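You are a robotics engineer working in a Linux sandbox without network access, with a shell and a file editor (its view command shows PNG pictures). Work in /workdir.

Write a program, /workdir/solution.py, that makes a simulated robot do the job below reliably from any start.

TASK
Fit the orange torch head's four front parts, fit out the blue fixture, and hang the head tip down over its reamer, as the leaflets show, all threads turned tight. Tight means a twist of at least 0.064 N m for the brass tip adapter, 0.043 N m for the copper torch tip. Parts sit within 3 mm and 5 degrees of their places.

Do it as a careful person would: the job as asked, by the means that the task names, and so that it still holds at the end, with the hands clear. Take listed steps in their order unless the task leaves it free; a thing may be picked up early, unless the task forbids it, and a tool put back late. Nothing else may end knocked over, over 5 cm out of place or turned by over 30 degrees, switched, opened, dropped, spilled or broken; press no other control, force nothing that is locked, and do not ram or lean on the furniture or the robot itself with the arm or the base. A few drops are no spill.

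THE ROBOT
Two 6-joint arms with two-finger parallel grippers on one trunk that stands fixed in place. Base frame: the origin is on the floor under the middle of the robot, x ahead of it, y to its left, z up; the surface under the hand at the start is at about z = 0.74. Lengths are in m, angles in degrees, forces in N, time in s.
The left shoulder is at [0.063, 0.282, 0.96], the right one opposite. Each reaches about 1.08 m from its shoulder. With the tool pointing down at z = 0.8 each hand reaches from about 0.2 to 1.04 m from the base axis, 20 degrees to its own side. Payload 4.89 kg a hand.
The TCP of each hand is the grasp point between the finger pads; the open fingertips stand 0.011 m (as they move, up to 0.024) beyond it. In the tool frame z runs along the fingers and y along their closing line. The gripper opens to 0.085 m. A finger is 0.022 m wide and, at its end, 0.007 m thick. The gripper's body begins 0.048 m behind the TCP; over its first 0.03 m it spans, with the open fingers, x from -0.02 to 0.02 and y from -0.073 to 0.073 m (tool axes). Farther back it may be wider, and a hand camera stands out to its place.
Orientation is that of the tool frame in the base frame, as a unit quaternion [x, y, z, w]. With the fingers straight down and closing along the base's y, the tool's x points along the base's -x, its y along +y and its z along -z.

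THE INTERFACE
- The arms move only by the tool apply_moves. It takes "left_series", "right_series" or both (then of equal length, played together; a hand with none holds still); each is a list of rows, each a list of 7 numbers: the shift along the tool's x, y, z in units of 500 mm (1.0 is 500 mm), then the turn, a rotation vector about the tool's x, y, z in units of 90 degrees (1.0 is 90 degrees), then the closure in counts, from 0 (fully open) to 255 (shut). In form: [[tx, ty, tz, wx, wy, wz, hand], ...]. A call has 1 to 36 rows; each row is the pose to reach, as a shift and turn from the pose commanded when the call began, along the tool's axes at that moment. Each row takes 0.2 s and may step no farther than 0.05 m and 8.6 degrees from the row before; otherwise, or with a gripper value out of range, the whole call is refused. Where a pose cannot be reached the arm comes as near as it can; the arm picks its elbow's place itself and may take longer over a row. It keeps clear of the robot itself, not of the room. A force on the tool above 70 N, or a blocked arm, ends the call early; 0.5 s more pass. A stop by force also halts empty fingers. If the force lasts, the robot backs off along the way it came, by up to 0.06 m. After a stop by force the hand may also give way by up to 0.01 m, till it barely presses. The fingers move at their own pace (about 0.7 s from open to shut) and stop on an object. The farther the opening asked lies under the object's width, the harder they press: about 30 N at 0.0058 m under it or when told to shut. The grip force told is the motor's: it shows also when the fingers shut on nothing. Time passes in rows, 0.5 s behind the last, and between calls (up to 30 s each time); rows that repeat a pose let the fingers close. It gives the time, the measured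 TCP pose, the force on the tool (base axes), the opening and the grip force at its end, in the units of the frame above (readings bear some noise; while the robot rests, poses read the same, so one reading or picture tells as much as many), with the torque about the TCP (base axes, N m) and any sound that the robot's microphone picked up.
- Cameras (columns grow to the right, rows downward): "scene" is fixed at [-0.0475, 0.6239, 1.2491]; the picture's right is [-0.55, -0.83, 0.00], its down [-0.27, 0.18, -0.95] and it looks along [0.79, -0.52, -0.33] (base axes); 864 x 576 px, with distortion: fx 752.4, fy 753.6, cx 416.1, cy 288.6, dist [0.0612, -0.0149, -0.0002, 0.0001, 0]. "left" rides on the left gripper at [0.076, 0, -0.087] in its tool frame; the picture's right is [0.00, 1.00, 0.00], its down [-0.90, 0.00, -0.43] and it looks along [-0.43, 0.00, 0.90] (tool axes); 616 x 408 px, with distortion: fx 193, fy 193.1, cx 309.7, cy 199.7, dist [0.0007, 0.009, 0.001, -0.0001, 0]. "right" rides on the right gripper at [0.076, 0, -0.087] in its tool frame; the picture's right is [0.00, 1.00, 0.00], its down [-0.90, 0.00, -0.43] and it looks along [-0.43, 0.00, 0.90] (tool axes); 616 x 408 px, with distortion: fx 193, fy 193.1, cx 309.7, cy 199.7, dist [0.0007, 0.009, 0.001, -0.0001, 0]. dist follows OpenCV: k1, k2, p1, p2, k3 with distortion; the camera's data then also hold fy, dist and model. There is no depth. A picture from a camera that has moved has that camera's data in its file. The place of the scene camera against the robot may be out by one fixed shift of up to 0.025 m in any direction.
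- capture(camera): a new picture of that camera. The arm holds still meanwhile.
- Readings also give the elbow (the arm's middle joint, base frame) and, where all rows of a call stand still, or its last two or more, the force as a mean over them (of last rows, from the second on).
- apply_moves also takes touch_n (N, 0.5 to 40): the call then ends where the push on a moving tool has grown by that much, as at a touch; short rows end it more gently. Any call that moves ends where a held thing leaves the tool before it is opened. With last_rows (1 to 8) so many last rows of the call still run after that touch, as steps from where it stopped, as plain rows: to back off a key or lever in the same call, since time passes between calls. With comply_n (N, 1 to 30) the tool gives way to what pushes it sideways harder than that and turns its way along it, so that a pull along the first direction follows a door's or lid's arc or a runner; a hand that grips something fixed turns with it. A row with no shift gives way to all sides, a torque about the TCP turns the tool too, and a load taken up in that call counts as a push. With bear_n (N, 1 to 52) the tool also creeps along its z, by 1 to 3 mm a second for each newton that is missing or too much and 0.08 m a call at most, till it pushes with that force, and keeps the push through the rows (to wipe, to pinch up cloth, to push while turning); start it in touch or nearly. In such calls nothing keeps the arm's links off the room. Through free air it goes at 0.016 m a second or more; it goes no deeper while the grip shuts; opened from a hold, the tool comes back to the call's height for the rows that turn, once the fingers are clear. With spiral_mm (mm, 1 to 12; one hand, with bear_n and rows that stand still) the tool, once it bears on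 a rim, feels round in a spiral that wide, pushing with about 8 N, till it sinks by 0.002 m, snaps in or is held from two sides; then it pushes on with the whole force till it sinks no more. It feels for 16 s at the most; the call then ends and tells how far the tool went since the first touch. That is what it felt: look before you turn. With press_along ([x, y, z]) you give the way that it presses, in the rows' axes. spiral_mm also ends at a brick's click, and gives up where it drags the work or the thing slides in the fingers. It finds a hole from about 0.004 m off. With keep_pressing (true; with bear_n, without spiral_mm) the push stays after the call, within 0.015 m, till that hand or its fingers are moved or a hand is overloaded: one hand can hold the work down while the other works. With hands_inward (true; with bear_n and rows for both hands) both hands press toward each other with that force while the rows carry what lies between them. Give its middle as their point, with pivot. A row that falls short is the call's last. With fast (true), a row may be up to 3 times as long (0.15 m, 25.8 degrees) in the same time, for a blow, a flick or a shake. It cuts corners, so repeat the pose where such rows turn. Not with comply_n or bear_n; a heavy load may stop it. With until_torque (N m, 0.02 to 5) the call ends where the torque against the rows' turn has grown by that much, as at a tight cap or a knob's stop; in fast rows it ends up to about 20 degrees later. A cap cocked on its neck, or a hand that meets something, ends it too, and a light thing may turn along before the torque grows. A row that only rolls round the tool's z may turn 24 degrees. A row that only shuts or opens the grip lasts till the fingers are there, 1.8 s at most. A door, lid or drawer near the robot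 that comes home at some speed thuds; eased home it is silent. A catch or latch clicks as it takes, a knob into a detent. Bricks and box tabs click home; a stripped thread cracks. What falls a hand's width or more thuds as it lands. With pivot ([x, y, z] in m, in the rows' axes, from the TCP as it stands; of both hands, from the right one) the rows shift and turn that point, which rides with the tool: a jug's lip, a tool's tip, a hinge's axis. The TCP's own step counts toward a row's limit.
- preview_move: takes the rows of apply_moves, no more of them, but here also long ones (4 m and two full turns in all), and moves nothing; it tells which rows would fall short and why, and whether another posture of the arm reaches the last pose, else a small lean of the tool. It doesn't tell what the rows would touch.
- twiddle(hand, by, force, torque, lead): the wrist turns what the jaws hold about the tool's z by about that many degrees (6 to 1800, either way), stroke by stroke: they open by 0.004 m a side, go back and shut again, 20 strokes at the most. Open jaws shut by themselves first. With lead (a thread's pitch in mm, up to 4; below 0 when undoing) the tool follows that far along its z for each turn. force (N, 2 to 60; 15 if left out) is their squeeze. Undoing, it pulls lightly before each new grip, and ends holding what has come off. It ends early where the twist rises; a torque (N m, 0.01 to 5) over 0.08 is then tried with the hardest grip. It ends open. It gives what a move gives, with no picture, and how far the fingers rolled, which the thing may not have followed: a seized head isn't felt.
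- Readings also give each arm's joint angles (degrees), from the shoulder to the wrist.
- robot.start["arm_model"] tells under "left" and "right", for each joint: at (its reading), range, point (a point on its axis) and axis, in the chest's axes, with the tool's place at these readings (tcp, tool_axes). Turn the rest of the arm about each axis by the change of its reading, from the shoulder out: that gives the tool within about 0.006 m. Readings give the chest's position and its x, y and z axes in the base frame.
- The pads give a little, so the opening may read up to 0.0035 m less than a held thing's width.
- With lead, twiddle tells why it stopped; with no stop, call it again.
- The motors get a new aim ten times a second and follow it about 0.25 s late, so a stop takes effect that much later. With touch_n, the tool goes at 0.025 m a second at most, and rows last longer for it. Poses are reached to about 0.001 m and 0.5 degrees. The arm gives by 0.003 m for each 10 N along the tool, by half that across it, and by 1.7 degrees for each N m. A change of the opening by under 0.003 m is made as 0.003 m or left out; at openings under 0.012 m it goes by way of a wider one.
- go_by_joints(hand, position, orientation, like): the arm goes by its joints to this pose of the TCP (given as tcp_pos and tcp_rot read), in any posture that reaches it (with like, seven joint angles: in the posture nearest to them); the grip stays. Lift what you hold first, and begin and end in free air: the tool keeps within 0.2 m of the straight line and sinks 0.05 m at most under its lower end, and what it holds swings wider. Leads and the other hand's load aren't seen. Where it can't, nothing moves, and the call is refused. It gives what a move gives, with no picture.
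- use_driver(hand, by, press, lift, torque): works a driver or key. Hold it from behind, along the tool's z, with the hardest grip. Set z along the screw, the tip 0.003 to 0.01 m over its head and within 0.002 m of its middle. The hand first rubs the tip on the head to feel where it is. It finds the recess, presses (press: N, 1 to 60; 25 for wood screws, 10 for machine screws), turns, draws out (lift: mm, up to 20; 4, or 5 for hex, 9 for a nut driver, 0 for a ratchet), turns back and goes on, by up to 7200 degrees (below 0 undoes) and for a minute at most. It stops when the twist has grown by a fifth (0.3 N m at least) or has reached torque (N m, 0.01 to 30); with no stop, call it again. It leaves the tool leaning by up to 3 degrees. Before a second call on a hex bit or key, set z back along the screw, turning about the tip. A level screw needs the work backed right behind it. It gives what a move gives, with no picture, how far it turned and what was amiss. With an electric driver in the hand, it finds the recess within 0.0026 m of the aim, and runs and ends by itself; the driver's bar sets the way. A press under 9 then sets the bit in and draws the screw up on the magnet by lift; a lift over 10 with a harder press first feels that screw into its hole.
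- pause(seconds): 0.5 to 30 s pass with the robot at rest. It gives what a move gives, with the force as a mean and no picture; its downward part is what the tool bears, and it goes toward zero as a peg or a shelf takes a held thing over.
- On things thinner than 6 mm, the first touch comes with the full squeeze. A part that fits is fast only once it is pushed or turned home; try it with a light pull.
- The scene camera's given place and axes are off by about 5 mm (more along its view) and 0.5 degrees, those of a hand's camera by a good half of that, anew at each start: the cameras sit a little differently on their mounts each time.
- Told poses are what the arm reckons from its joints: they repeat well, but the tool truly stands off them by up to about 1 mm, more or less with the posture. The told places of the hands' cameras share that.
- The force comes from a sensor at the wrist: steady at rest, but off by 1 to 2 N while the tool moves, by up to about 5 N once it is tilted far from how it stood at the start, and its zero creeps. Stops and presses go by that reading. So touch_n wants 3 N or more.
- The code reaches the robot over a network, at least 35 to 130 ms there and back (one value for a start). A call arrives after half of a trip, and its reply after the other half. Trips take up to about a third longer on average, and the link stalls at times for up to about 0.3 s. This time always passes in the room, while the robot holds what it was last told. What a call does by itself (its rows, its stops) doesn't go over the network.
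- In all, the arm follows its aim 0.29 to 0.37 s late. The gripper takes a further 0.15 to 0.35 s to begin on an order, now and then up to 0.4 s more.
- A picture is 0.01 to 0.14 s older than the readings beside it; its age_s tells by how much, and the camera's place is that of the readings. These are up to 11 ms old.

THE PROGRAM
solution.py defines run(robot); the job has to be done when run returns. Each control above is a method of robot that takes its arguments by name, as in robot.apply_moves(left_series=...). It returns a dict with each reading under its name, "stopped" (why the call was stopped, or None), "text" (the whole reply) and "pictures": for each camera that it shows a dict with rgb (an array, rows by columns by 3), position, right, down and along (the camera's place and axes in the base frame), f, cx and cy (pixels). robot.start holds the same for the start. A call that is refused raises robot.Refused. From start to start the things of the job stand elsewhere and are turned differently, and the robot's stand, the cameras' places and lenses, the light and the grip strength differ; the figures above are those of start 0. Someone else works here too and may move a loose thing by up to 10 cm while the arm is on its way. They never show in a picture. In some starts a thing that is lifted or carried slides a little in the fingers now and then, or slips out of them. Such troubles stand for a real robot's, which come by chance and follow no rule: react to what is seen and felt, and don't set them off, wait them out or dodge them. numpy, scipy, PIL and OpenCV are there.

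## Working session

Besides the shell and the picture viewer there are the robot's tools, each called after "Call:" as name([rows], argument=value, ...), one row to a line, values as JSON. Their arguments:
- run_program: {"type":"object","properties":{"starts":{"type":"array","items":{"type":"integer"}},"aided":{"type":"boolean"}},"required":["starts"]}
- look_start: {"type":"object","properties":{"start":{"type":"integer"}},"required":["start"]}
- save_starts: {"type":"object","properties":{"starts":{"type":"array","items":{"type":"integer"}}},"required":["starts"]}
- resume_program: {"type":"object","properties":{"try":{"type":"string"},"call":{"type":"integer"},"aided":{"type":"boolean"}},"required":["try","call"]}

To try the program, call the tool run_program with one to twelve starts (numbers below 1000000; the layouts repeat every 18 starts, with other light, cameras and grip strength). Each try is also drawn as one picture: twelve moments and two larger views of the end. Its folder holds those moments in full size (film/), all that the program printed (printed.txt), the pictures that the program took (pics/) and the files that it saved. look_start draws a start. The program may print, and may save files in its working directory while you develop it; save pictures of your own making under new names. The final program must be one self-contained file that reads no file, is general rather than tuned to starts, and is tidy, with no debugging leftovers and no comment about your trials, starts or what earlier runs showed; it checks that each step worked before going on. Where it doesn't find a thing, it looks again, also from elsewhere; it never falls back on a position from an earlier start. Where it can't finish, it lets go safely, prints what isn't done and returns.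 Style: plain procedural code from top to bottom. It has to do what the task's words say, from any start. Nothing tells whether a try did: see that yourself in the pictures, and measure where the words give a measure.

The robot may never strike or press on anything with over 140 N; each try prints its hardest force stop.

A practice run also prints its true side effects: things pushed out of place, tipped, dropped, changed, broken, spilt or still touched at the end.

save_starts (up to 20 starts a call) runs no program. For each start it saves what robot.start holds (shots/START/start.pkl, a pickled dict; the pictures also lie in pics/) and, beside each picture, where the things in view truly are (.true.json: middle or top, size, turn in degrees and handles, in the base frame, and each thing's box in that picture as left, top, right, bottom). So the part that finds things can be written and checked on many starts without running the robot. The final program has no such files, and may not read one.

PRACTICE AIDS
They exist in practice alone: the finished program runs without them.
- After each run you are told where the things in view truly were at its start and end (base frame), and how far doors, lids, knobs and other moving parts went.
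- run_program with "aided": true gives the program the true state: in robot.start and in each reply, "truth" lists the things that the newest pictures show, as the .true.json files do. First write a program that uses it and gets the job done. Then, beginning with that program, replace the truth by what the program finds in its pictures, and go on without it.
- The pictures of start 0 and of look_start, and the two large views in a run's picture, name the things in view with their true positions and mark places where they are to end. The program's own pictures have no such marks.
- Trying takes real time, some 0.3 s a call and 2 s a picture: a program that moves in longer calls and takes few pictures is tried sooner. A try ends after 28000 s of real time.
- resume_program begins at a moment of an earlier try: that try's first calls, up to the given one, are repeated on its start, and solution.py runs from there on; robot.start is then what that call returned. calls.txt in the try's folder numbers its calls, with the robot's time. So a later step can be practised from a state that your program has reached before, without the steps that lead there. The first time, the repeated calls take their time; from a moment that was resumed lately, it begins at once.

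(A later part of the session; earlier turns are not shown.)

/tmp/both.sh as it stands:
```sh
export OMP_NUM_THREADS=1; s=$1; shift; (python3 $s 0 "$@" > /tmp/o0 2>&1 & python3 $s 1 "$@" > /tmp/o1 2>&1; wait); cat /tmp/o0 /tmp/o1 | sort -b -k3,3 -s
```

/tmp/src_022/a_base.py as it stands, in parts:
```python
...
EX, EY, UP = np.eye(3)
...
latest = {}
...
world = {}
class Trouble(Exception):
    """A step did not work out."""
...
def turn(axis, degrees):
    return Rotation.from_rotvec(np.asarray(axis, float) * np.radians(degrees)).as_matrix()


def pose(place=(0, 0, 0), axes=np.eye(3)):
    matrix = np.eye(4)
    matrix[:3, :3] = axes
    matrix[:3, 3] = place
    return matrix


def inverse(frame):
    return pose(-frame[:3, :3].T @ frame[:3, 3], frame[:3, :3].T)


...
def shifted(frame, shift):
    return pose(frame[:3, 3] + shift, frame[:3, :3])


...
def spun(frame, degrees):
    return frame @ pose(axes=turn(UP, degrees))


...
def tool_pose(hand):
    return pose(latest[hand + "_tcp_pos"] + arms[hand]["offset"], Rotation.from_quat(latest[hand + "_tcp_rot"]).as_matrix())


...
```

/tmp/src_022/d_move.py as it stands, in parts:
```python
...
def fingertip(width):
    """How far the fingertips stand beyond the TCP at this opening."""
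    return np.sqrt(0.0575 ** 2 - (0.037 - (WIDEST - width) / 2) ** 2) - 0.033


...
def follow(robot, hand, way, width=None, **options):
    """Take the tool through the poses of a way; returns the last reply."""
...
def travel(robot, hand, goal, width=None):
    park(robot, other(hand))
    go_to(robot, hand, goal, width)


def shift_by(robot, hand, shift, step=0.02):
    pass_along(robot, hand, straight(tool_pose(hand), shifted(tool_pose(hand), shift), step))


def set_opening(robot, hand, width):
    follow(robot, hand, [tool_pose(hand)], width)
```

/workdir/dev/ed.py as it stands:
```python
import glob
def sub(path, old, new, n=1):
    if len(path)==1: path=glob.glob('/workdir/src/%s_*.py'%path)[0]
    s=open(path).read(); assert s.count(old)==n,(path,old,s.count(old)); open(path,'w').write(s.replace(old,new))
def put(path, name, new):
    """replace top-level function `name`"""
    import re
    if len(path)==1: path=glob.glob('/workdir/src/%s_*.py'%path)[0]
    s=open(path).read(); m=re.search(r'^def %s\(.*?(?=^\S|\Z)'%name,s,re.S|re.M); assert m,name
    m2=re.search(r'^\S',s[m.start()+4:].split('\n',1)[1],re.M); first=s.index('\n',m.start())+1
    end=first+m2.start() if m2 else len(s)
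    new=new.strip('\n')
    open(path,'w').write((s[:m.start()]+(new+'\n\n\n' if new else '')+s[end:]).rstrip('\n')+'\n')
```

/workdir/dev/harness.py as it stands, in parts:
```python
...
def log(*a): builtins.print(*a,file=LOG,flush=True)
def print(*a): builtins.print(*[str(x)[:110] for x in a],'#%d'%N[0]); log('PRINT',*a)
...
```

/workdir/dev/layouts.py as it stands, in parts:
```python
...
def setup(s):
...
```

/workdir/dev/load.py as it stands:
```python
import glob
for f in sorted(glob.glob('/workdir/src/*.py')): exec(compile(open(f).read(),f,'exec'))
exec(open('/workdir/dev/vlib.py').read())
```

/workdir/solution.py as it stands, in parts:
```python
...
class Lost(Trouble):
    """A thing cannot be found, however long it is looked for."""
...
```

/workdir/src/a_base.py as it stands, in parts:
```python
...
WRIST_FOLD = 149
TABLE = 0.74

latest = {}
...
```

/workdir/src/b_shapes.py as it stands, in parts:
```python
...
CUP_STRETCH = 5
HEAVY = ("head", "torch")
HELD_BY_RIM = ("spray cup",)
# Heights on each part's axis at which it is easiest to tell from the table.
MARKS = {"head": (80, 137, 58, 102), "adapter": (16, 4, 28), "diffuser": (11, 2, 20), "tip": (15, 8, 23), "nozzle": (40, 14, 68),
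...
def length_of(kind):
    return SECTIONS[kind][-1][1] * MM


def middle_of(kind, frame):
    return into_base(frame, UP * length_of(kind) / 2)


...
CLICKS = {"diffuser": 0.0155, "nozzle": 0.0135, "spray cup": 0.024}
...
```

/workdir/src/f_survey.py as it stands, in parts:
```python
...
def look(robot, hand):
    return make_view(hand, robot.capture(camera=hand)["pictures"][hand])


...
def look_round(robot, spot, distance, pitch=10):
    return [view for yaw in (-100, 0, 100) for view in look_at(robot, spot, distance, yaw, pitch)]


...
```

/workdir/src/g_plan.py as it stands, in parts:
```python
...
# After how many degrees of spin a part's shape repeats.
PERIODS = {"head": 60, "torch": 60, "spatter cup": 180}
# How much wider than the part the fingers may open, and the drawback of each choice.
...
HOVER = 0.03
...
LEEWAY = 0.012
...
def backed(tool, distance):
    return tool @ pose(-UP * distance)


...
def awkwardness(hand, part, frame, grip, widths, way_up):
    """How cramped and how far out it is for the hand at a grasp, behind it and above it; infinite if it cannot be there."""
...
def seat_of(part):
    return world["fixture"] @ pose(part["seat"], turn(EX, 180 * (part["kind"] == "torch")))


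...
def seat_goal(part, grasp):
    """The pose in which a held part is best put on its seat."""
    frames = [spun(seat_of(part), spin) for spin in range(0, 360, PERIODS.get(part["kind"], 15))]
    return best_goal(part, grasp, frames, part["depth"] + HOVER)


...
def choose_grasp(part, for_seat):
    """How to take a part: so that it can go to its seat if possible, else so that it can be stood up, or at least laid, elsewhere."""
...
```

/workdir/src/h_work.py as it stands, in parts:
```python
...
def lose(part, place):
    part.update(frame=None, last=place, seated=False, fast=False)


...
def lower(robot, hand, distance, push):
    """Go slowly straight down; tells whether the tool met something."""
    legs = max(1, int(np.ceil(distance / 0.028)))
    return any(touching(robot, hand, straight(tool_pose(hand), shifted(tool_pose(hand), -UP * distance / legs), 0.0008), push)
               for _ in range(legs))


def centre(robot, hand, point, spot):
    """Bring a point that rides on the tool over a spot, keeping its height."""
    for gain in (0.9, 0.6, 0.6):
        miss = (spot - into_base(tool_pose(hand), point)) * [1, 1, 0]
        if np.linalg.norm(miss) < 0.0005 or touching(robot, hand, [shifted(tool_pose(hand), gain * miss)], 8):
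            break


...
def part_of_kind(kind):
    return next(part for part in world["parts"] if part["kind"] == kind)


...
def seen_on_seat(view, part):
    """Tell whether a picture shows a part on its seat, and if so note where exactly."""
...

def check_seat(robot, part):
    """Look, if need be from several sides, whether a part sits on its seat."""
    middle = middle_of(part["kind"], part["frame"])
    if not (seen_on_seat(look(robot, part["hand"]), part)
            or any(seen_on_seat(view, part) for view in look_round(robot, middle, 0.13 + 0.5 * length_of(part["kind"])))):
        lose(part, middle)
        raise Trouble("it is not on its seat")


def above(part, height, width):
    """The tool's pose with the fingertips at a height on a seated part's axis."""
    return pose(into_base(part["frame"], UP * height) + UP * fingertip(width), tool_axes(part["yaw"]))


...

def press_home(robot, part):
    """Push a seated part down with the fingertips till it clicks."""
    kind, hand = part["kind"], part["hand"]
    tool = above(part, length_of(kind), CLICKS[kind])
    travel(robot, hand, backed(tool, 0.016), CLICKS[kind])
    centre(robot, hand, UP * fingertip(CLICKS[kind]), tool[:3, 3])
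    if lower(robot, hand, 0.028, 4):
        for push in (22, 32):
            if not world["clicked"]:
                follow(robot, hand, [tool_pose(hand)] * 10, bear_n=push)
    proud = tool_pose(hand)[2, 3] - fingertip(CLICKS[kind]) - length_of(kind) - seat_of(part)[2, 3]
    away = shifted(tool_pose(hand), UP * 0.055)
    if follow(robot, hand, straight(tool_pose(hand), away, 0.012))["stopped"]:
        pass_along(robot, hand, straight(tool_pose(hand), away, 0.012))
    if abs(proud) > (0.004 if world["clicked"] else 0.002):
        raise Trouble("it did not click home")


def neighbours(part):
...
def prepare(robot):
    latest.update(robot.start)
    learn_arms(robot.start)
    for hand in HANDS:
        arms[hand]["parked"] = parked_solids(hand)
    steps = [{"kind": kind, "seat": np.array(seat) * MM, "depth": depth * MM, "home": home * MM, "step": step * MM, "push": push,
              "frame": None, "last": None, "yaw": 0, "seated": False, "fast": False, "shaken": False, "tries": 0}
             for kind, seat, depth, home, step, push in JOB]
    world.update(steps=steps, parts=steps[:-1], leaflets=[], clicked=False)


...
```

```bash
cd /workdir && cat > /tmp/t1.py <<'E'
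import sys
half=int(sys.argv[1]); sys.argv=['x']
exec(open('/workdir/dev/layouts.py').read())
for s in range(half,18,2):
    setup(s); line='%2d'%s
    for p in world['steps'][:-1]: p['frame']=seat_of(p); p['seated']=True
    p=world['steps'][-1]; world['parts']=world['steps'][5:]
    for per in (60,15):
        PERIODS['torch']=per; p['frame']=world['steps'][0]['frame']
        g=choose_grasp(p,True); G=g['grip']; goal=seat_goal(p,g)
        a=awkwardness(g['hand'],p,goal,G,(g['width'],g['width']+LEEWAY),p['depth']+HOVER)
        ok=0; rng=np.random.default_rng(0)
        for n in range(10):
            G2=pose(rng.normal(0,.002,3)*[1,0,1],turn(EY,rng.normal(0,2)))@G@pose(-UP*abs(rng.normal(0,.008)))
            ok+=seat_goal(p,dict(g,grip=G2)) is not None
        line+=' | per %d %s %s lean %d c%.1f seat %.1f robust %d'%(per,g['purpose'],g['hand'],round(np.degrees(np.arctan2(-G[0,2],-G[2,2]))),g['cost'],a,ok)
    print(line,flush=True)
E
bash /tmp/both.sh /tmp/t1.py
```

```text
 0 | per 60 seat left lean -75 c9.0 seat 0.5 robust 10 | per 15 seat left lean -75 c9.0 seat 0.0 robust 10
 2 | per 60 seat left lean -75 c9.1 seat 0.3 robust 9 | per 15 seat left lean -75 c9.1 seat 0.0 robust 10
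 4 | per 60 seat left lean -75 c8.2 seat 1.6 robust 10 | per 15 seat left lean -75 c8.2 seat 1.5 robust 10
 6 | per 60 seat left lean -75 c8.3 seat 1.8 robust 10 | per 15 seat left lean -75 c8.2 seat 1.5 robust 10
 8 | per 60 seat left lean -75 c8.1 seat 1.5 robust 10 | per 15 seat left lean -75 c8.1 seat 1.4 robust 10
10 | per 60 seat left lean -75 c8.5 seat 1.4 robust 10 | per 15 seat left lean -75 c8.5 seat 1.4 robust 10
12 | per 60 seat left lean -75 c9.2 seat 0.4 robust 9 | per 15 seat left lean -75 c9.2 seat 0.1 robust 10
14 | per 60 seat left lean -75 c9.2 seat 0.4 robust 9 | per 15 seat left lean -75 c9.2 seat 0.1 robust 10
16 | per 60 seat left lean -75 c9.0 seat 0.4 robust 9 | per 15 seat left lean -75 c9.0 seat 0.1 robust 10
 1 | per 60 seat left lean -75 c8.5 seat 0.1 robust 9 | per 15 seat left lean -75 c8.5 seat 0.1 robust 9
 3 | per 60 seat left lean -75 c8.8 seat 0.2 robust 9 | per 15 seat left lean -75 c8.8 seat 0.1 robust 9
 5 | per 60 seat left lean -75 c8.7 seat 0.1 robust 9 | per 15 seat left lean -75 c8.7 seat 0.1 robust 9
 7 | per 60 seat left lean -75 c8.5 seat 2.0 robust 10 | per 15 seat left lean -75 c8.4 seat 1.5 robust 10
 9 | per 60 seat left lean -75 c9.0 seat 0.4 robust 9 | per 15 seat left lean -75 c9.0 seat 0.1 robust 10
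11 | per 60 seat left lean -75 c8.6 seat 0.2 robust 7 | per 15 seat left lean -75 c8.6 seat 0.0 robust 9
13 | per 60 seat left lean -75 c8.5 seat 1.4 robust 10 | per 15 seat left lean -75 c8.5 seat 1.4 robust 10
15 | per 60 seat left lean -75 c8.5 seat 0.3 robust 9 | per 15 seat left lean -75 c8.5 seat 0.0 robust 9
17 | per 60 seat left lean -75 c9.0 seat 0.4 robust 9 | per 15 seat left lean -75 c9.0 seat 0.1 robust 9
```

```bash
cd /workdir && cat > /tmp/t2.py <<'E'
import sys
half=int(sys.argv[1]); sys.argv=['x']
exec(open('/workdir/dev/layouts.py').read())
for s in ((11,4),(1,2))[half]:
    setup(s)
    for p in world['steps'][:-1]: p['frame']=seat_of(p); p['seated']=True
    p=world['steps'][-1]; world['parts']=world['steps'][5:]
    p['frame']=world['steps'][0]['frame']
    g=choose_grasp(p,True); G=g['grip']; print(s,world['fixture'][:2,3],(p['frame']@inverse(G))[:3,[0,2]].T.round(2).tolist())
    for sl,ti in((0,0),(.01,0),(.02,0),(0,2),(0,-2),(0,4),(0,-4),(0,8),(0,-8)):
        G2=pose(axes=turn(EY,ti))@G@pose(-UP*sl)
        print(' ',s,sl,ti,' '.join('%4.1f'%awkwardness(g['hand'],p,spun(seat_of(p),sp),G2,(g['width'],g['width']+LEEWAY),p['depth']+HOVER) for sp in range(0,360,15)).replace('inf','  -'))
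E
export OMP_NUM_THREADS=1; python3 /tmp/t2.py 0 & python3 /tmp/t2.py 1 > /tmp/o1; wait; cat /tmp/o1
```

```text
11 [0.725 0.185] [[-0.0, -0.26, 0.97], [-0.0, -0.97, -0.26]]
  11 0 0    -    -    -    -    -    -  0.3  0.0  0.2  0.5    -    -    -    -    -    -    -    -    -    -    -    -    -    -
  11 0.01 0    -    -    -    -    -    -  0.3  0.0  0.2  0.5    -    -    -    -    -    -    -    -    -    -    -    -    -    -
  11 0.02 0    -    -    -    -    -    -  0.8  0.8  0.9  0.7    -    -    -    -    -    -    -    -    -    -    -    -    -    -
  11 0 2    -    -    -    -    -    -  0.3  0.0  0.2    -    -    -    -    -    -    -    -    -    -    -    -    -    -    -
  11 0 -2    -    -    -    -    -    -  0.3  0.0  0.2  0.5  0.7    -    -    -    -    -    -    -    -    -    -    -    -    -
  11 0 4    -    -    -    -    -    -  0.7  0.6    -    -    -    -    -    -    -    -    -    -    -    -    -    -    -    -
  11 0 -4    -    -    -    -    -    -  0.3  0.0  0.2  0.5  0.7    -    -    -    -    -    -    -    -    -    -    -    -    -
  11 0 8    -    -    -    -    -    -    -    -    -    -    -    -    -    -    -    -    -    -    -    -    -    -    -    -
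  11 0 -8    -    -    -    -    -  0.5  0.3  0.0  0.2  0.5  0.7    -    -    -    -    -    -    -    -    -    -    -    -    -
4 [0.575 0.135] [[-0.13, -0.22, 0.97], [-0.48, -0.84, -0.26]]
  4 0 0    -    -    -    -    -    -    -    -    -    -    -    -    -    -    -  1.5  1.6    -    -    -    -    -    -    -
  4 0.01 0    -    -    -    -    -    -    -    -    -    -    -    -    -    -    -  1.5  1.6    -    -    -    -    -    -    -
  4 0.02 0    -    -    -    -    -    -    -    -    -    -    -    -    -    -    -  1.5  1.6    -    -    -    -    -    -    -
  4 0 2    -    -    -    -    -    -    -    -    -    -    -    -    -    -    -  1.5  1.5    -    -    -    -    -    -    -
  4 0 -2    -    -    -    -    -    -    -    -  3.1    -    -    -    -    -    -  1.5  1.6    -    -    -    -    -    -    -
  4 0 4    -    -    -    -    -    -    -    -    -    -    -    -    -    -    -  1.4  1.5    -    -    -    -    -    -    -
  4 0 -4    -    -    -    -    -    -    -    -  0.5    -    -    -    -    -    -  1.6  1.7    -    -    -    -    -    -    -
  4 0 8    -    -    -    -    -    -    -    -    -    -    -    -    -    -    -  1.6    -    -    -    -    -    -    -    -
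  4 0 -8    -    -    -    -    -    -    -    -  0.5  0.2    -    -    -    -    -    -  1.7    -    -    -    -    -    -    -
1 [0.675 0.135] [[-0.07, -0.25, 0.97], [-0.25, -0.93, -0.26]]
  1 0 0    -    -    -    -    -    -    -  0.6  0.1  0.1    -    -    -    -    -    -    -    -    -    -    -    -    -    -
  1 0.01 0    -    -    -    -    -    -    -  1.5  0.1    -    -    -    -    -    -    -    -    -    -    -    -    -    -    -
  1 0.02 0    -    -    -    -    -    -    -  3.5  0.9    -    -    -    -    -    -    -    -    -    -    -    -    -    -    -
  1 0 2    -    -    -    -    -    -    -  4.8  0.1    -    -    -    -    -    -    -    -    -    -    -    -    -    -    -
  1 0 -2    -    -    -    -    -    -    -  0.4  0.1  0.1  0.4  0.7    -    -  1.8    -    -    -    -    -    -    -    -    -
  1 0 4    -    -    -    -    -    -    -    -    -    -    -    -    -    -    -    -    -    -    -    -    -    -    -    -
  1 0 -4    -    -    -    -    -    -    -  0.4  0.1  0.1  0.4  0.7    -    -  1.9    -    -    -    -    -    -    -    -    -
  1 0 8    -    -    -    -    -    -    -    -    -    -    -    -    -    -    -    -    -    -    -    -    -    -    -    -
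  1 0 -8    -    -    -    -    -    -  1.1  0.4  0.1  0.1  0.4  0.6    -    -  2.0    -    -    -    -    -    -    -    -    -
2 [0.725 0.035] [[0.07, -0.25, 0.97], [0.25, -0.93, -0.26]]
  2 0 0    -    -    -    -    -    -  0.2  0.0  0.3  0.6  1.0    -    -    -    -    -    -    -    -    -    -    -    -    -
  2 0.01 0    -    -    -    -    -    -  0.2  0.0  0.3  0.6  1.0    -    -    -    -    -    -    -    -    -    -    -    -    -
  2 0.02 0    -    -    -    -    -    -  0.9  0.8  0.8  0.6  1.0    -    -    -    -    -    -    -    -    -    -    -    -    -
  2 0 2    -    -    -    -    -    -  0.2  0.0  0.3  0.6  1.0    -    -    -    -    -    -    -    -    -    -    -    -    -
  2 0 -2    -    -    -    -    -  1.4  0.2  0.0  0.3  0.6  1.0    -    -    -    -    -    -    -    -    -    -    -    -    -
  2 0 4    -    -    -    -    -    -  0.7  0.6  0.7  0.6  1.1    -    -    -    -    -    -    -    -    -    -    -    -    -
  2 0 -4    -    -    -    -    -  0.4  0.2  0.0  0.3  0.5  1.0    -    -    -    -    -    -    -    -    -    -    -    -    -
  2 0 8    -    -    -    -    -    -    -    -    -    -  4.7    -    -    -    -    -    -    -    -    -    -    -    -    -
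  2 0 -8    -    -    -    -    -  0.4  0.2  0.0  0.3  0.5  1.0    -    -    -    -    -    -    -    -    -    -    -    -    -
```

```bash
cd /workdir && cat > /tmp/e1.py <<'E'
exec(open('/workdir/dev/ed.py').read())
sub('g','PERIODS = {"head": 60, "torch": 60, "spatter cup": 180}','PERIODS = {"head": 60, "spatter cup": 180}')
put('h','press_home','''
def press_home(robot, part):
    """Push a seated part down with the fingertips till it clicks; ease off and open before rising, so that nothing is pinched."""
    kind, hand = part["kind"], part["hand"]
    tool = above(part, length_of(kind), CLICKS[kind])
    travel(robot, hand, backed(tool, 0.016), CLICKS[kind])
    centre(robot, hand, UP * fingertip(CLICKS[kind]), tool[:3, 3])
    if lower(robot, hand, 0.028, 4):
        for push in (22, 32):
            if not world["clicked"]:
                follow(robot, hand, [tool_pose(hand)] * 10, bear_n=push)
    proud = tool_pose(hand)[2, 3] - fingertip(CLICKS[kind]) - length_of(kind) - seat_of(part)[2, 3]
    follow(robot, hand, [shifted(tool_pose(hand), UP * GIVE * max(0, latest[hand + "_contact_force"][2]))])
    set_opening(robot, hand, CLICKS[kind] + LEEWAY)
    shift_by(robot, hand, UP * 0.045, 0.012)
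    if abs(proud) > (0.004 if world["clicked"] else 0.002):
        raise Trouble("it did not click home")
''')
sub('a','TABLE = 0.74\n','GIVE = 0.0005  # how far the arm yields to a push along the fingers, in m per N\nTABLE = 0.74\n')
put('h','check_seat','''
def check_seat(robot, part):
    """Look, if need be from several sides, whether a part sits on its seat; if a front part does not, check the head first."""
    middle = middle_of(part["kind"], part["frame"])
    if not (seen_on_seat(look(robot, part["hand"]), part)
            or any(seen_on_seat(view, part) for view in look_round(robot, middle, 0.13 + 0.5 * length_of(part["kind"])))):
        if part["kind"] in FRONT_PARTS:
            check_seat(robot, part_of_kind("head"))
        lose(part, middle)
        raise Trouble("the %s is not on its seat" % part["kind"])
''')
sub('b','HEAVY = ("head", "torch")\n','HEAVY = ("head", "torch")\nFRONT_PARTS = ("adapter", "diffuser", "tip", "nozzle")\n')
sub('h','"frame": None, "last": None, "yaw": 0, "seated"','"frame": None, "last": None, "hand": "left", "yaw": 0, "seated"')
E
python3 /tmp/e1.py; grep -n "GIVE\|FRONT_PARTS" src/*.py; grep -n "bear_n" -A1 runs/023_start41/log.txt | sed -n 1,6p | cut -c1-200
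```

```text
src/a_base.py:16:GIVE = 0.0005  # how far the arm yields to a push along the fingers, in m per N
src/b_shapes.py:81:FRONT_PARTS = ("adapter", "diffuser", "tip", "nozzle")
src/h_work.py:271:        if part["kind"] in FRONT_PARTS:
src/h_work.py:310:    follow(robot, hand, [shifted(tool_pose(hand), UP * GIVE * max(0, latest[hand + "_contact_force"][2]))])
314:   #236 t607 {'bear_n': 22} l n10 [0.6755, 0.0852, 0.9876] F[-2.6, 0.5, 21.4] w16.3 g3 
315:   #237 t610 {'bear_n': 32} l n10 [0.6756, 0.0849, 0.9878] F[-3.0, 2.0, 34.5] w13.7 g3 
316-   #238 t611  l n5 [0.6752, 0.0853, 1.019] F[-0.5, -0.5, -0.9] w16.1 g0 stopped in row 5 (left hand): the held thing left the tool
--
404:   #306 t831 {'bear_n': 22} l n10 [0.6763, 0.0851, 1.0239] F[-1.1, -0.2, 22.3] w13.9 g0 heard: snap
405-   #307 t833  l n5 [0.6761, 0.086, 1.0674] F[0.4, -0.4, -0.6] w13.7 g0 
```

```bash
cd /workdir && cat mk.sh && cat > /tmp/stop.py <<'E'
_fit=fit
def fit(robot,part):
    if part['kind']=='tip': raise Lost('stop here')
    _fit(robot,part)
E
EXTRA=/tmp/stop.py ./mk.sh 023_start47 152 && tail -5 solution.py
```

```text
#!/bin/bash
# mk.sh [run call] [extra.py]
cd /workdir
if [ "$1" = final ]; then cat src/*.py > solution.py; else
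cat src/*.py dev/harness.py > solution.py
if [ -n "$2" ]; then echo "RESUME=('$1',$2)" >> solution.py; else echo "RESUME=None" >> solution.py; fi
[ -n "$EXTRA" ] && cat $EXTRA >> solution.py
fi
python3 -c "exec(open('/workdir/solution.py').read().replace(\"open('log.txt','w')\",'None'))" && wc -l solution.py
2090 solution.py
RESUME=('023_start47',152)
_fit=fit
def fit(robot,part):
    if part['kind']=='tip': raise Lost('stop here')
    _fit(robot,part)
```

Call:
resume_program(try="023_start47", call=152, aided=true)

```text
start 47: the program ran to its end; ended at 932 s after 143 calls; force stops 0; side effects: none; picture: runs/024_start47/film.png
truly, at the start (base frame, m): reamer middle [0.78, 0.325, 0.763], turned -90.0 degrees; head rest middle [0.836, -0.027, 0.8], turned 98.0 degrees; small oil flask middle [0.793, -0.289, 0.786], turned 144.0 degrees; yellow spatter cup middle [0.648, -0.405, 0.757], turned -131.0 degrees; silver reserve nozzle middle [0.847, -0.166, 0.776], turned 165.0 degrees; silver reserve nozzle middle [0.638, -0.192, 0.776], turned -124.0 degrees; silver reserve nozzle middle [0.585, -0.217, 0.776], turned -20.0 degrees; orange torch head middle [0.714, 0.39, 0.766], turned 136.0 degrees; brass spray cup middle [0.714, -0.23, 0.753], turned -113.0 degrees; brass tip adapter middle [0.589, 0.408, 0.756], turned 147.0 degrees; white gas diffuser middle [0.899, 0.041, 0.751], turned -7.0 degrees; copper torch tip middle [0.78, 0.375, 0.766], turned -90.0 degrees; copper torch nozzle middle [0.66, 0.453, 0.753], turned 37.0 degrees
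truly, at the end (base frame, m): reamer middle [0.78, 0.325, 0.763], turned -90.0 degrees; head rest middle [0.836, -0.027, 0.8], turned 98.0 degrees; small oil flask middle [0.793, -0.289, 0.786], turned 144.0 degrees; yellow spatter cup middle [0.648, -0.405, 0.757], turned -131.0 degrees; silver reserve nozzle middle [0.847, -0.166, 0.776], turned 165.0 degrees; silver reserve nozzle middle [0.638, -0.192, 0.776], turned -124.0 degrees; silver reserve nozzle middle [0.585, -0.217, 0.776], turned -20.0 degrees; orange torch head middle [0.725, 0.185, 0.853], turned 88.0 degrees; brass spray cup middle [0.714, -0.23, 0.753], turned -113.0 degrees; white gas diffuser middle [0.195, 0.086, 0.056], turned 136.0 degrees; copper torch tip middle [0.78, 0.375, 0.766], turned -90.0 degrees; copper torch nozzle middle [0.66, 0.453, 0.753], turned 37.0 degrees
diffuser: stopped in row 13 (left hand): the held thing left the tool; the commanded pose is now the measured  #162
diffuser: it is no longer where it was #177
diffuser: it is no longer where it was #191
diffuser: it is no longer where it was #206
diffuser: it is no longer where it was #221
diffuser: it is no longer where it was #236
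diffuser: it is no longer where it was #251
diffuser: it is no longer where it was #266
diffuser: it is no longer where it was #280
diffuser: it is no longer where it was #294
Stopped: the diffuser could not be fitted #294
Not known to be in place: diffuser, tip, nozzle, reamer, rest, spray cup, flask, spatter cup, reserve, reserve #295
```

```bash
cd /workdir && sed -n 1,45p runs/024_start47/log.txt | cut -c1-200; echo; grep -h -B1 "left the tool" runs/0{18,19,20,21,22,23}_*/log.txt | grep -c PRINT;  for d in runs/0{18,19,20,21,22,23,24}_*; do [ -f $d/log.txt ] && awk -v d=$d '/^MARK/{k=$2} /left the tool/&&!/PRINT/&&/ w0\.[0-9]/{print d, k, $0}' $d/log.txt; done | cut -c1-150
```

```text
MARK diffuser 152 real 313
  grasp diffuser seat left cost 1.4 room 0.02 [ 0.   0.  29.3] lean -0.0 side 0.0
   #153 t427  l n6 [0.55, 0.0054, 0.8197] F[0.5, -0.5, 0.6] w39.6 g0 
   #154 capture left
  pregrasp diffuser like 0.67 moved [-0.6  0.2 -0. ] [549.3   5.4 751. ] tilt 0.0 az -110 ERR [ 0.3  0.4 -0. ] true tilt 0
   #155 t429  l n3 [0.5499, 0.0054, 0.7994] F[-0.1, -0.3, 0.9] w39.6 g0 
   #156 t430 {'touch_n': 8} l n1 [0.5491, 0.0049, 0.7995] F[0.0, -0.4, 0.7] w39.6 g0 
   #157 t431 {'touch_n': 8} l n1 [0.5492, 0.0049, 0.7995] F[0.0, -0.5, 0.8] w39.6 g0 
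   #158 t433 {'touch_n': 6} l n8 [0.5494, 0.006, 0.7692] F[-0.1, -0.4, 0.5] w39.6 g0 
   #159 t434  l n1 [0.5492, 0.0057, 0.7689] F[0.2, -0.3, 0.8] w19.6 g27 
   #160 capture left
   #161 t436  l n6 [0.5492, 0.006, 0.8038] F[-0.2, -0.1, 0.0] w19.6 g27 
   #162 t440  l n16 [0.674, 0.1177, 1.0287] F[0.1, 0.1, 0.6] w0.0 g22 heard: thud, thud, thud, thud | stopped in row 13 (left hand): the held thing left the tool
PRINT diffuser: stopped in row 13 (left hand): the held thing left the tool; the commanded pose is now the measured one
   #163 t442 pause{'seconds': 1.0} l n0 [0.674, 0.1176, 1.0286] F[-0.1, -0.3, 0.4] w0.0 g22 
MARK diffuser 163 real 335
   #164 t446  l n17 [0.6688, 0.089, 0.9137] F[0.2, -0.4, 0.8] w13.9 g0 
   #165 capture left
   #166 t451  l n18 [0.6586, 0.1175, 0.9151] F[-0.2, -0.6, 0.9] w13.9 g0 
   #167 capture left
   #168 t455  l n16 [0.6771, 0.1023, 0.9158] F[0.5, -0.5, -0.3] w13.9 g0 
   #169 capture left
  sight diffuser 3 0.37 [672.1 163.4 765.9] tilt 90.0 az -1; 0.35 [672.  200.5 766. ] tilt 90.0 az -179
   #170 t466  l n35 [0.6342, 0.1087, 0.8359] F[0.0, -0.9, 0.8] w13.9 g0 
   #171 capture left
   #172 t473  l n26 [0.6504, 0.1628, 0.8373] F[0.5, -1.1, 0.5] w13.9 g0 
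   #173 capture left
   #174 t480  l n25 [0.6819, 0.1125, 0.8758] F[1.0, -2.0, -1.1] w13.9 g0 
   #175 capture left
  sight diffuser 3 0.39 [683.2 195.6 765.9] tilt 90.0 az -179; 0.34 [661.1 182.8 765.9] tilt 90.0 az 180
  inspected diffuser True [683.2 195.6 765.9] tilt 90.0 az -179 ERR [488.2 109.6 709.9] true tilt 90
  grasp diffuser stand left cost 13.1 room 0.02 [-9.5  0.  32.3] lean -45.0 side -0.0
   #176 t490  l n29 [0.6292, 0.1946, 0.8169] F[0.8, -0.8, 0.9] w40.0 g0 
   #177 capture left
  pregrasp diffuser like -0.00 moved [0.3 0.6 0. ] [683.6 197.3 766. ] tilt 90.0 az 175 ERR [488.6 111.3 710. ] true tilt 90
PRINT diffuser: it is no longer where it was
MARK diffuser 177 real 393
   #178 t497  l n28 [0.671, 0.125, 0.9001] F[0.6, -0.7, 0.4] w13.9 g0 
   #179 capture left
   #180 t502  l n19 [0.6669, 0.1972, 0.9152] F[-0.1, -0.8, 0.6] w13.9 g0 
   #181 capture left
   #182 t508  l n19 [0.6719, 0.2694, 0.8995] F[-0.6, -0.3, 0.4] w13.9 g0 
   #183 capture left
  sight diffuser 3 0.37 [661.8 170.  766. ] tilt 90.0 az 1; 0.32 [684.1 205.2 766. ] tilt 90.0 az 178
   #184 t519  l n33 [0.6541, 0.1299, 0.8805] F[0.1, -0.4, 0.6] w13.9 g0 

22
runs/018_start1 reserve    #304 t818  r n12 [0.5738, -0.167, 0.9383] F[0.4, 0.3, 0.6] w0.0 g30 stopped in row 7 (right hand): the held thing left the 
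runs/018_start12 spray    #249 t740  r n14 [0.7299, -0.379, 0.9129] F[-0.5, -0.3, 0.1] w0.0 g22 stopped in row 5 (right hand): the held thing left the
runs/018_start4 reserve    #476 t1073  r n22 [0.6147, -0.3818, 0.9916] F[0.4, -1.0, -0.2] w0.0 g26 stopped in row 5 (right hand): the held thing left 
runs/019_start9     #355 t645  r n6 [0.8041, -0.3233, 1.0107] F[-0.2, 0.1, -1.0] w0.0 g27 heard: thud | stopped in row 6 (right hand): the held thing 
runs/019_start9     #475 t942  l n6 [0.6355, 0.0701, 0.9621] F[-0.4, -0.7, -0.2] w0.0 g29 stopped in row 5 (left hand): the held thing left the tool
runs/021_start21 tip    #212 t579  l n24 [0.5164, 0.0751, 0.7943] F[0.5, 2.7, -3.3] w0.0 g22 heard: thud | stopped in row 24 (left hand): the held thi
runs/021_start21 reamer    #302 t858  l n20 [0.7705, 0.2041, 1.0613] F[-0.9, 0.1, -0.6] w0.0 g22 heard: thud | stopped in row 7 (left hand): the held 
runs/021_start21 reamer    #323 t913  l n6 [0.678, 0.2227, 0.7989] F[-0.5, 2.1, -0.7] w0.0 g22 stopped in row 6 (left hand): the held thing left the t
runs/021_start21 reserve    #687 t1748  r n22 [0.6632, -0.3206, 0.882] F[-0.4, -0.6, -1.9] w0.0 g22 stopped in row 5 (right hand): the held thing left
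runs/021_start21 reserve    #711 t1802  r n33 [0.5839, -0.265, 0.8947] F[1.2, -1.6, -2.7] w0.0 g21 heard: thud | stopped in row 23 (right hand): the h
runs/021_start22 spray    #390 t1070  r n6 [0.4732, -0.2232, 0.8106] F[-1.0, 0.5, -0.4] w0.0 g29 stops so far: 7, the hardest at 86 N | stopped in row
runs/021_start30 spatter    #373 t1004  r n20 [0.6446, -0.3441, 0.9142] F[-0.5, -0.1, 0.3] w0.0 g22 heard: thud | stopped in row 7 (right hand): the h
runs/021_start31 spray    #443 t1073  r n36 [0.5171, 0.116, 0.9033] F[-2.1, -2.1, 1.9] w0.0 g31 heard: thud | stopped in row 33 (right hand): the held
runs/021_start31 reserve    #592 t1384  l n29 [0.525, -0.1195, 0.9276] F[0.1, 0.4, 1.1] w0.0 g28 heard: thud | stopped in row 10 (left hand): the held
runs/022_start107 reserve    #263 t756  r n18 [0.7184, -0.3073, 0.9815] F[-0.3, 0.5, -0.8] w0.0 g24 heard: thud | stopped in row 5 (right hand): the h
runs/023_start36 torch    #311 t847  l n1 [0.7727, 0.195, 0.9911] F[0.3, -1.6, 2.3] w0.0 g33 stopped in row 1 (left hand): the held thing left the too
runs/023_start40 torch    #465 t1197  l n14 [0.5782, 0.1425, 1.0833] F[-1.6, -1.7, -0.7] w0.0 g33 heard: thud | stopped in row 1 (left hand): the held
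runs/023_start41 head    #63 t156  l n6 [0.6396, 0.2862, 0.8168] F[-2.5, 1.2, 22.8] w0.0 g22 stopped in row 6 (left hand): the held thing left the too
runs/023_start42 nozzle    #230 t695  l n12 [0.5753, 0.1548, 1.0428] F[0.1, -0.5, -0.7] w0.0 g18 heard: thud | stopped in row 9 (left hand): the held 
runs/023_start44 reamer    #242 t670  l n6 [0.4846, 0.3995, 0.8151] F[2.3, 0.0, -0.4] w0.0 g17 stopped in row 6 (left hand): the held thing left the t
runs/023_start47 diffuser    #225 t611  l n36 [0.7113, 0.4002, 1.0268] F[-0.8, 0.1, 0.5] w0.0 g22 stops so far: 1, the hardest at 70 N | stopped in ro
runs/024_start47 diffuser    #162 t440  l n16 [0.674, 0.1177, 1.0287] F[0.1, 0.1, 0.6] w0.0 g22 heard: thud, thud, thud, thud | stopped in row 13 (lef
```

```bash
cd /workdir && cat src/e_find.py
```

```text
# ---------------------------------------------------------------- finding things

WORKPLACE = (-245, 300, -720, 420)
SURE = 0.45
GONE = 0.13
PASSABLE = {"tip": 0.15, "adapter": 0.2, "reamer": 0.24}


def level_grid(xs, ys, z):
    return np.stack([*np.meshgrid(xs, ys, indexing="ij"), np.full((len(xs), len(ys)), z)], -1)


def guess_fixture(views):
    """Where a plate with its block covers the most blue; returns that pose and the share of blue there."""
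    step = 0.005
    xs, ys = np.arange(0.1, 1.2, step), np.arange(-0.9, 0.9, step)
    maps = []
    for *_, top in (PLATE, BLOCK):
        blue, seen = 0.2, 0.4
        for view in views:
            red, green, bluish = np.moveaxis(view["smooth"], -1, 0)
            pixels = project(view, level_grid(xs, ys, TABLE + top * MM))
            free = in_the_open(view, pixels)
            blue = blue + free * sample(((bluish > 1.8 * red + 25) & (bluish > 1.4 * green)).astype(np.float32), pixels)
            seen = seen + free
        maps.append((blue / seen).astype(np.float32))
    around = level_grid(np.arange(-72, 73) * step, np.arange(-72, 73) * step, 0)
    best, best_share = None, 0.0
    for yaw in np.arange(-90, 90, 2.0):
        x, y, _ = np.moveaxis(around @ turn(UP, yaw) / MM, -1, 0)
        masks = [((x > x0) & (x < x1) & (y > y0) & (y < y1)).astype(np.float32) for x0, x1, y0, y1, _ in (PLATE, BLOCK)]
        shares = sum(cv2.filter2D(blue, -1, mask) for blue, mask in zip(maps, masks)) / np.sum(masks)
        i, j = np.unravel_index(shares.argmax(), shares.shape)
        if shares[i, j] > best_share:
            best, best_share = pose([xs[i], ys[j], TABLE], turn(UP, yaw)), shares[i, j]
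    return best, best_share


def find_fixture(views):
    """The fixture's pose, or None if the views do not show it well."""
    guess, _ = guess_fixture(views)
    about = guess @ pose([0, (PLATE[2] + PLATE[3]) * MM, 0], turn(UP, 180))
    (_, chance), (frame, share) = sorted((fit_fixture(HANDS[0], views, start, (8, 8, 6, 5, 4, 3, 2, 2), calibrate=False)
                                          for start in (guess, about)), key=lambda fit: fit[1])
    return frame if share > max(0.24, 1.4 * chance) else None


def add_clues(view):
    """Give a view maps of its edges' directions and of the parts' colours; the first of those colours marks the edges."""
    if "edges" in view:
        return
    free = view["free"] > 0
    down, across = np.gradient(cv2.GaussianBlur(view["smooth"], (0, 0), 0.6), axis=(0, 1))
    power = (across ** 2 + down ** 2).mean(2)
    view["edges"] = np.dstack([(across ** 2 - down ** 2).mean(2), (2 * across * down).mean(2)]) / (power[..., None] + 16)
    tints = -np.diff(np.log(view["smooth"] + 10), axis=2)
    tints -= arms[view["hand"]].setdefault("cast", np.median(tints[free], 0))
    hue = np.degrees(np.arctan2(tints[..., 1], tints[..., 0]))
    vivid = np.clip(np.linalg.norm(tints, axis=2) / 0.14 - 0.9, 0, 1)
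    light = view["smooth"].max(2)
    dark = np.clip(3.6 - 5 * light / np.percentile(light[free], 60), 0, 1) * (1 - 0.7 * vivid)
    shades = [dark] + [vivid * np.clip(2.2 - abs(hue - own) / 10, 0, 1) for own in HUES.values()]
    view["colours"] = np.uint8(255 * np.dstack([power > 14, *shades]))


@functools.cache
def cage(*half):
    """Points round a solid of these half sizes."""
    ring = circle((0, 0, 0), half[0] / MM + 1, 16) if len(half) == 2 else polygon(oblong((0, 0, 0), half[0] / MM, half[1] / MM), 30)
    return np.vstack([ring[:, :3] + side * half[-1] * UP for side in (-1, 0, 1)])


def unexplained(view, solids):
    """A copy of the view in which the pixels that these solids account for are left out."""
    add_clues(view)
    free, camera = view["free"].copy(), camera_of(view)
    for frame, half in solids:
        points = into_base(frame, cage(*half))
        points = points[into_frame(camera, points)[:, 2] > 0.01]
        if len(points):
            cv2.fillConvexPoly(free, cv2.convexHull(np.round(project(view, points, camera)).astype(np.int32)), 0)
    return dict(view, free=free, distances={})


def distances_to(view, colour):
    """A map of the distance, in quarter pixels, to the nearest pixel of a colour."""
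    if colour not in view["distances"]:
        marked = (view["colours"][..., colour_number(colour)] > 127) * view["free"]
        view["distances"][colour] = cv2.convertScaleAbs(np.minimum(cv2.distanceTransform(1 - marked, cv2.DIST_L2, 3), 63), alpha=4)
    return view["distances"][colour]


def edge_match(view, frame, edges, shifts):
    """For each shift of a model: the sum of the picture's edges along the model's own, and how many are in sight."""
    across, down = edge_pixels(view, frame, edges)[1].T
    pixels = project(view, np.float32(into_base(frame, edges[:, :3])) + np.float32(shifts[:, None]))
    clues, seen = sample(view["edges"], pixels), in_the_open(view, pixels)
    return np.array([(seen * clues[..., 0]) @ (across ** 2 - down ** 2) + (seen * clues[..., 1]) @ (2 * across * down), seen.sum(1)])


def best_leaflet(views, frames, shifts):
    found = []
    for frame in frames:
        total, seen = sum(edge_match(view, frame, LEAFLET_EDGES, shifts) for view in views)
        scores = total / (seen + 20)
        found.append((scores.max(), shifted(frame, shifts[scores.argmax()])))
    return max(found, key=lambda one: one[0])


def find_leaflets(views):
    """The poses of the two leaflets' stands behind the fixture."""
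    views = [unexplained(view, fixture_solids(world["fixture"])) for view in views]
    blurred = [dict(view, edges=cv2.GaussianBlur(view["edges"], (0, 0), 1.5)) for view in views]
    wide = level_grid(np.arange(-0.14, 0.15, 0.008), np.arange(-0.05, 0.05, 0.01), 0).reshape(-1, 3)
    near = level_grid(np.arange(-0.008, 0.009, 0.002), np.arange(-0.008, 0.009, 0.002), 0).reshape(-1, 3)
    found = []
    for y in np.arange(-0.8, 0.6, 0.1):
        _, frame = best_leaflet(blurred, [world["fixture"] @ pose([0.22, y, 0], turn(UP, yaw)) for yaw in range(-36, 37, 3)], wide)
        found.append(best_leaflet(views, [frame @ pose(axes=turn(UP, yaw)) for yaw in np.arange(-2, 2.1, 0.5)], near))
    found.sort(key=lambda one: -one[0])
    first = found[0][1]
    return [first, next(frame for _, frame in found if np.linalg.norm(frame[:3, 3] - first[:3, 3]) > 0.38)]


def likeness(views, kind, frame, shifts=np.zeros((1, 3))):
    """For each shift of a part's pose, how well the views show its outline and its colours there, up to 1."""
    edge, seen, colour, coloured = np.zeros(len(shifts)), 12.0, 0.3, 0.3
    skin, numbers = skin_of(kind)
    for view in views:
        add_clues(view)
        eye = into_frame(frame, camera_of(view)[:3, 3])
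        edges = np.vstack([outline(kind, eye)] + ([streaks(kind, eye)] if kind in STREAKED and lying(frame) else []))
        edges = edges[::1 + (len(shifts) > 1) * len(edges) // 70]
        total, count = edge_match(view, frame, edges, shifts)
        edge, seen = edge + total, seen + 0.85 * count + 0.15 * len(edges)
        if numbers.any():
            shown = np.flatnonzero(unshaded(kind, skin, eye) & (numbers > 0))
            shown = shown[::1 + len(shown) // 16]
            pixels = project(view, into_base(frame, skin[shown] * [0.7, 0.7, 1]) + shifts[:, None])
            tints, free = sample(view["colours"], pixels)[:, np.arange(len(shown)), numbers[shown]], in_the_open(view, pixels)
            colour, coloured = colour + (tints / 255 * free).sum(1), coloured + free.sum(1)
    return edge / seen * (0.2 + 0.8 * np.minimum(colour / coloured / 0.7, 1))


def views_of(views, kind, frame, count):
    """The views that show most of the part from nearest."""
    points = into_base(frame, skin_of(kind)[0][::3])
    merits = [np.mean(in_the_open(view, project(view, points))) ** 2 / np.linalg.norm(camera_of(view)[:3, 3] - points.mean(0))
              for view in views]
    return [views[k] for k in np.argsort(merits)[::-1][:count] if merits[k] > 0.3]


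def plausible(views, kind, height, points):
    """Which points look, in most views, as if the part's axis passed through them at this height of the part."""
    _, _, radius, _, colour, _ = next(section for section in SECTIONS[kind] if section[1] > height)
    agree, seen = np.zeros((2, len(points)))
    for view in views if len(points) else ():
        pixels = project(view, points)
        local = into_frame(camera_of(view), points)
        weights = in_the_open(view, pixels) / np.sum(local ** 2, 1) ** 2
        apart = sample(distances_to(view, colour), pixels) / 4 * local[:, 2] / view["lens"][0, 0]
        agree += weights * (apart < radius * MM * (0.5 if colour_number(colour) else 1))
        seen += weights
    return agree > 0.55 * seen + 10


def attitudes(kind, fallen):
    """The ways that a part can rest on a level surface, as frames with the part's first mark over the origin."""
    period = {"spatter cup": 180}.get(kind, 1)
    if fallen:
        yaws = np.arange(0, 360, np.clip(0.6 / length_of(kind), 4, 15))
        turns = [turn(UP, yaw) @ turn(EX, tilt) @ turn(UP, spin)
                 for yaw in yaws for tilt in LYING_TILTS.get(kind, [90]) for spin in range(0, period, 90)]
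        turns += [turn(UP, spin) @ turn(EX, 180) for spin in range(0, period, 6) if kind not in ("head", "torch", "tip", "adapter", "diffuser")]
    else:
        turns = [turn(UP, spin) for spin in range(0, period, 6)]
    return [pose([*-axes[:2, 2] * MARKS[kind][0] * MM, -np.min(rims_of(kind)[:, :3] @ axes[2])], axes) for axes in turns]


def search(views, kind, spots, fallen, solids):
    """The likeliest poses of a part that rests on one of the spots, clear of the solids."""
    first, *others = MARKS[kind]
    found, hopeful, nearest = [], {}, {}
    for frame in attitudes(kind, fallen):
        level = round(into_base(frame, first * MM * UP)[2], 3)
        if level not in hopeful:
            hopeful[level] = spots[plausible(views, kind, first, spots + level * UP)]
        left = hopeful[level]
        for height in others:
            left = left[plausible(views, kind, height, left + into_base(frame, height * MM * UP))]
        for solid in solids if len(left) else ():
            left = left[distance_to(solid, left + middle_of(kind, frame)) > 0.002]
        tiles = np.floor(left[:, :2] / 0.05) @ [1000, 1]
        for tile in np.unique(tiles):
            group = left[tiles == tile]
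            there = shifted(frame, group.mean(0))
            if tile not in nearest:
                nearest[tile] = views_of(views, kind, there, 3)
            scores = likeness(nearest[tile], kind, there, group - group.mean(0))
            found.append((scores.max(), shifted(frame, group[scores.argmax()])))
    return [frame for _, frame in sorted(found, key=lambda one: -one[0])]


def resting_fit(views, kind, frame, slack=0.002):
    """Fit a part that keeps resting as it does; returns its pose and its likeness."""
    near = views_of(views, kind, frame, 4)
    swivel = 0.25 if tilt_of(frame) < 20 and kind in THREADS else min(0.2, 2 * slack / length_of(kind))
    frame, _ = fit_part(near, kind, frame, [slack, slack, 0.0004, 0, 0, swivel])
    return frame, likeness(near, kind, frame)[0]


def spots_in(area):
    """A fine grid on the table and on the fixture's level faces; the area is given in the fixture's frame."""
    spots = level_grid(np.arange(max(area[0], WORKPLACE[0]), area[1], 2.5), np.arange(area[2], area[3], 2.5), 0.0).reshape(-1, 3)
    x, y, _ = spots.T
    for x0, x1, y0, y1, top in (PLATE, BLOCK, TRAY):
        spots[(x > x0) & (x < x1) & (y > y0) & (y < y1), 2] = top
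    return into_base(world["fixture"], spots * MM)


def area_round(point, reach):
    x, y, _ = into_frame(world["fixture"], point) / MM
    return x - reach, x + reach, y - reach, y + reach


def sightings(views, part, area, thorough=False):
    """The likeliest poses of a part in an area, well apart from each other, each with its likeness."""
    kind, spots = part["kind"], spots_in(area)
    others, fixture = world["leaflets"] + part_solids(part), fixture_solids(world["fixture"])
    views = [unexplained(view, others) for view in views]
    found = []
    if kind in SOCKETS:
        found.append(resting_fit(views, kind, world["fixture"] @ pose(np.array(SOCKETS[kind]) * MM), 0.0007))
    walls = [wall for box in (PLATE, BLOCK, TRAY) for wall in walls_of(world["fixture"], *box)]
    views = [unexplained(view, walls + fixture[3:] if thorough else fixture) for view in views]
    for fallen in (False, True):
        if max([0] + [score for _, score in found]) < SURE:
            found += [resting_fit(views, kind, frame) for frame in search(views, kind, spots, fallen, others + fixture)[:6 + 8 * thorough]]
    distinct = []
    for frame, score in sorted(found, key=lambda one: -one[1] - 0.03 * (tilt_of(one[0]) < 20)):
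        if all(math.dist(middle_of(kind, frame), middle_of(kind, kept)) > 0.025 for kept, _ in distinct):
            distinct.append((frame, score))
    return distinct


def end_for_end(kind, frame):
    return frame @ pose(UP * length_of(kind), turn(EY, 180))


def tip_turned_right(views, frame):
    """A lying tip's pose, end for end if the width of the copper along it fits better that way."""
    heights, across = np.arange(-5, 34.1, 0.25), np.arange(-8, 8.1, 0.25)
    knots = np.array([(z, radius * (1 + 0.015 * flats)) for z0, z1, r0, r1, _, flats in SECTIONS["tip"]
                      for z, radius in ((z0, r0), (z1, r1))])
    profile = np.float32(ndimage.gaussian_filter1d(np.interp(heights[10:-10], *knots.T, 0, 0), 3))
    votes = np.zeros(2)
    for view in views:
        sideways = unit(np.cross(frame[:3, 2], camera_of(view)[:3, 3] - frame[:3, 3]))
        points = frame[:3, 3] + (heights[:, None, None] * frame[:3, 2] + across[:, None] * sideways) * MM
        widths = np.float32((np.log(sample(view["smooth"], project(view, points)) + 10) @ [1, 0, -1]).sum(1))
        votes += [1 / (1.003 - cv2.matchTemplate(widths, model, cv2.TM_CCOEFF_NORMED).max()) for model in (profile, profile[::-1])]
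    return frame if votes[0] > votes[1] else end_for_end("tip", frame)


def reserve_turned_right(views, frame):
    """A lying reserve nozzle's pose, set so that its two dark grooves are near its foot."""
    heights, rated = np.arange(5, 27, 0.25), []
    for way in (frame, end_for_end("reserve", frame)):
        dips = 0
        for view in views:
            x, y, _ = into_frame(way, camera_of(view)[:3, 3])
            angles = np.arctan2(y, x) + np.linspace(-0.9, 0.9, 25)
            points = (13.4 * np.c_[np.cos(angles), np.sin(angles), 0 * angles] + heights[:, None, None] * UP) * MM
            pixels = project(view, into_base(way, points))
            light = np.log(sample(view["smooth"], pixels).mean(2) + 20)
            dips += np.clip(np.minimum(light[:-12], light[12:]) - light[6:-6], 0, 0.1) * in_the_open(view, pixels[6:-6])
        pairs = np.minimum(dips[:-12], dips[12:]).sum(1)
        rated.append((pairs.max(), way @ pose(UP * (heights[12 + pairs.argmax()] - GROOVES) * MM)))
    return max(rated, key=lambda one: one[0])[1]


def head_spun_right(views, frame):
    """The head's pose, spun so that the corners of its foot lie under the bright screws of its red ring."""
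    angles = np.radians(np.arange(0, 360, 0.5))
    spokes = np.c_[np.cos(angles), np.sin(angles), 0 * angles]
    points = (27.5 * spokes + np.arange(21, 25.1, 0.5)[:, None, None] * UP) * MM
    total = 0
    for view in views:
        pixels = project(view, into_base(frame, points))
        red, green, _ = np.moveaxis(sample(view["smooth"], pixels) + 5, -1, 0)
        facing = np.sum(spokes * unit(into_frame(frame, camera_of(view)[:3, 3]) - points), -1)
        total += np.sum(np.clip(3 * green / red - 1.5, 0, 1) * np.clip(facing - 0.45, 0, 1) * in_the_open(view, pixels) * np.exp(6j * angles))
    return spun(frame, np.degrees(np.angle(total)) / 6)
```

```bash
cd /workdir && cat > /tmp/sc.py <<'E'
import glob,re,collections
T=collections.defaultdict(list);F=collections.defaultdict(list)
for f in sorted(glob.glob('/workdir/runs/02[0-9]_*/log.txt')):
    last=None
    for l in open(f):
        m=re.match(r'  sight (.*?) (\d+) (-?[\d.]+) ',l)
        if m: last=float(m.group(3))
        m=re.match(r'  inspected (.*?) True .*tilt (\S+) az.*ERR \[(.*?)\]',l)
        if m:
            e=max(abs(float(x)) for x in m.group(3).split()); (T if e<5 else F)[m.group(1)].append(last)
for k in T: print(k,'TRUE',sorted(T[k]),'FALSE',sorted(F[k]))
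E
python3 /tmp/sc.py
```

```text
reamer TRUE [0.28, 0.36, 0.37, 0.39, 0.39, 0.39, 0.4, 0.4, 0.41, 0.41, 0.41, 0.42, 0.51, 0.51, 0.52, 0.58, 0.59, 0.68] FALSE []
tip TRUE [0.21, 0.21, 0.23, 0.25, 0.25, 0.25, 0.25, 0.25, 0.26, 0.26, 0.26, 0.26, 0.26, 0.26, 0.27, 0.27, 0.27, 0.27, 0.27, 0.27, 0.27, 0.28, 0.28, 0.28, 0.29, 0.29, 0.31, 0.32, 0.35, 0.38, 0.38, 0.45, 0.47, 0.5, 0.51, 0.51, 0.61, 0.62, 0.64, 0.64, 0.65, 0.65] FALSE [0.24]
adapter TRUE [0.48, 0.53, 0.55, 0.69, 0.7, 0.72, 0.74, 0.75, 0.76] FALSE []
nozzle TRUE [0.47, 0.48, 0.49, 0.52, 0.57, 0.59, 0.61, 0.7, 0.71, 0.73] FALSE []
spatter cup TRUE [0.71, 0.74, 0.76, 0.78, 0.78, 0.79, 0.79, 0.81] FALSE []
diffuser TRUE [0.54, 0.61, 0.68, 0.68, 0.69, 0.7, 0.73, 0.73, 0.75] FALSE [0.32, 0.36, 0.37, 0.38, 0.39, 0.4, 0.42, 0.44, 0.45, 0.46, 0.48, 0.5, 0.52]
spray cup TRUE [0.46, 0.46, 0.46, 0.46, 0.47, 0.47, 0.47, 0.47, 0.48, 0.57, 0.67, 0.67, 0.68, 0.69, 0.69, 0.7, 0.72] FALSE []
flask TRUE [0.65, 0.66, 0.66, 0.67, 0.68, 0.69, 0.72, 0.73] FALSE []
reserve TRUE [0.4, 0.41, 0.43, 0.43, 0.46, 0.47, 0.47, 0.47, 0.48, 0.48, 0.49, 0.51, 0.53, 0.54, 0.54, 0.54] FALSE []
rest TRUE [0.44, 0.53, 0.53, 0.53, 0.54] FALSE []
head TRUE [0.49, 0.51, 0.52, 0.53, 0.53, 0.53, 0.54, 0.54, 0.54, 0.54, 0.55, 0.55, 0.56, 0.56, 0.56, 0.57, 0.58] FALSE []
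torch TRUE [0.35, 0.36, 0.36, 0.36, 0.37, 0.37, 0.37, 0.38, 0.38, 0.38, 0.4, 0.42, 0.45] FALSE []
```

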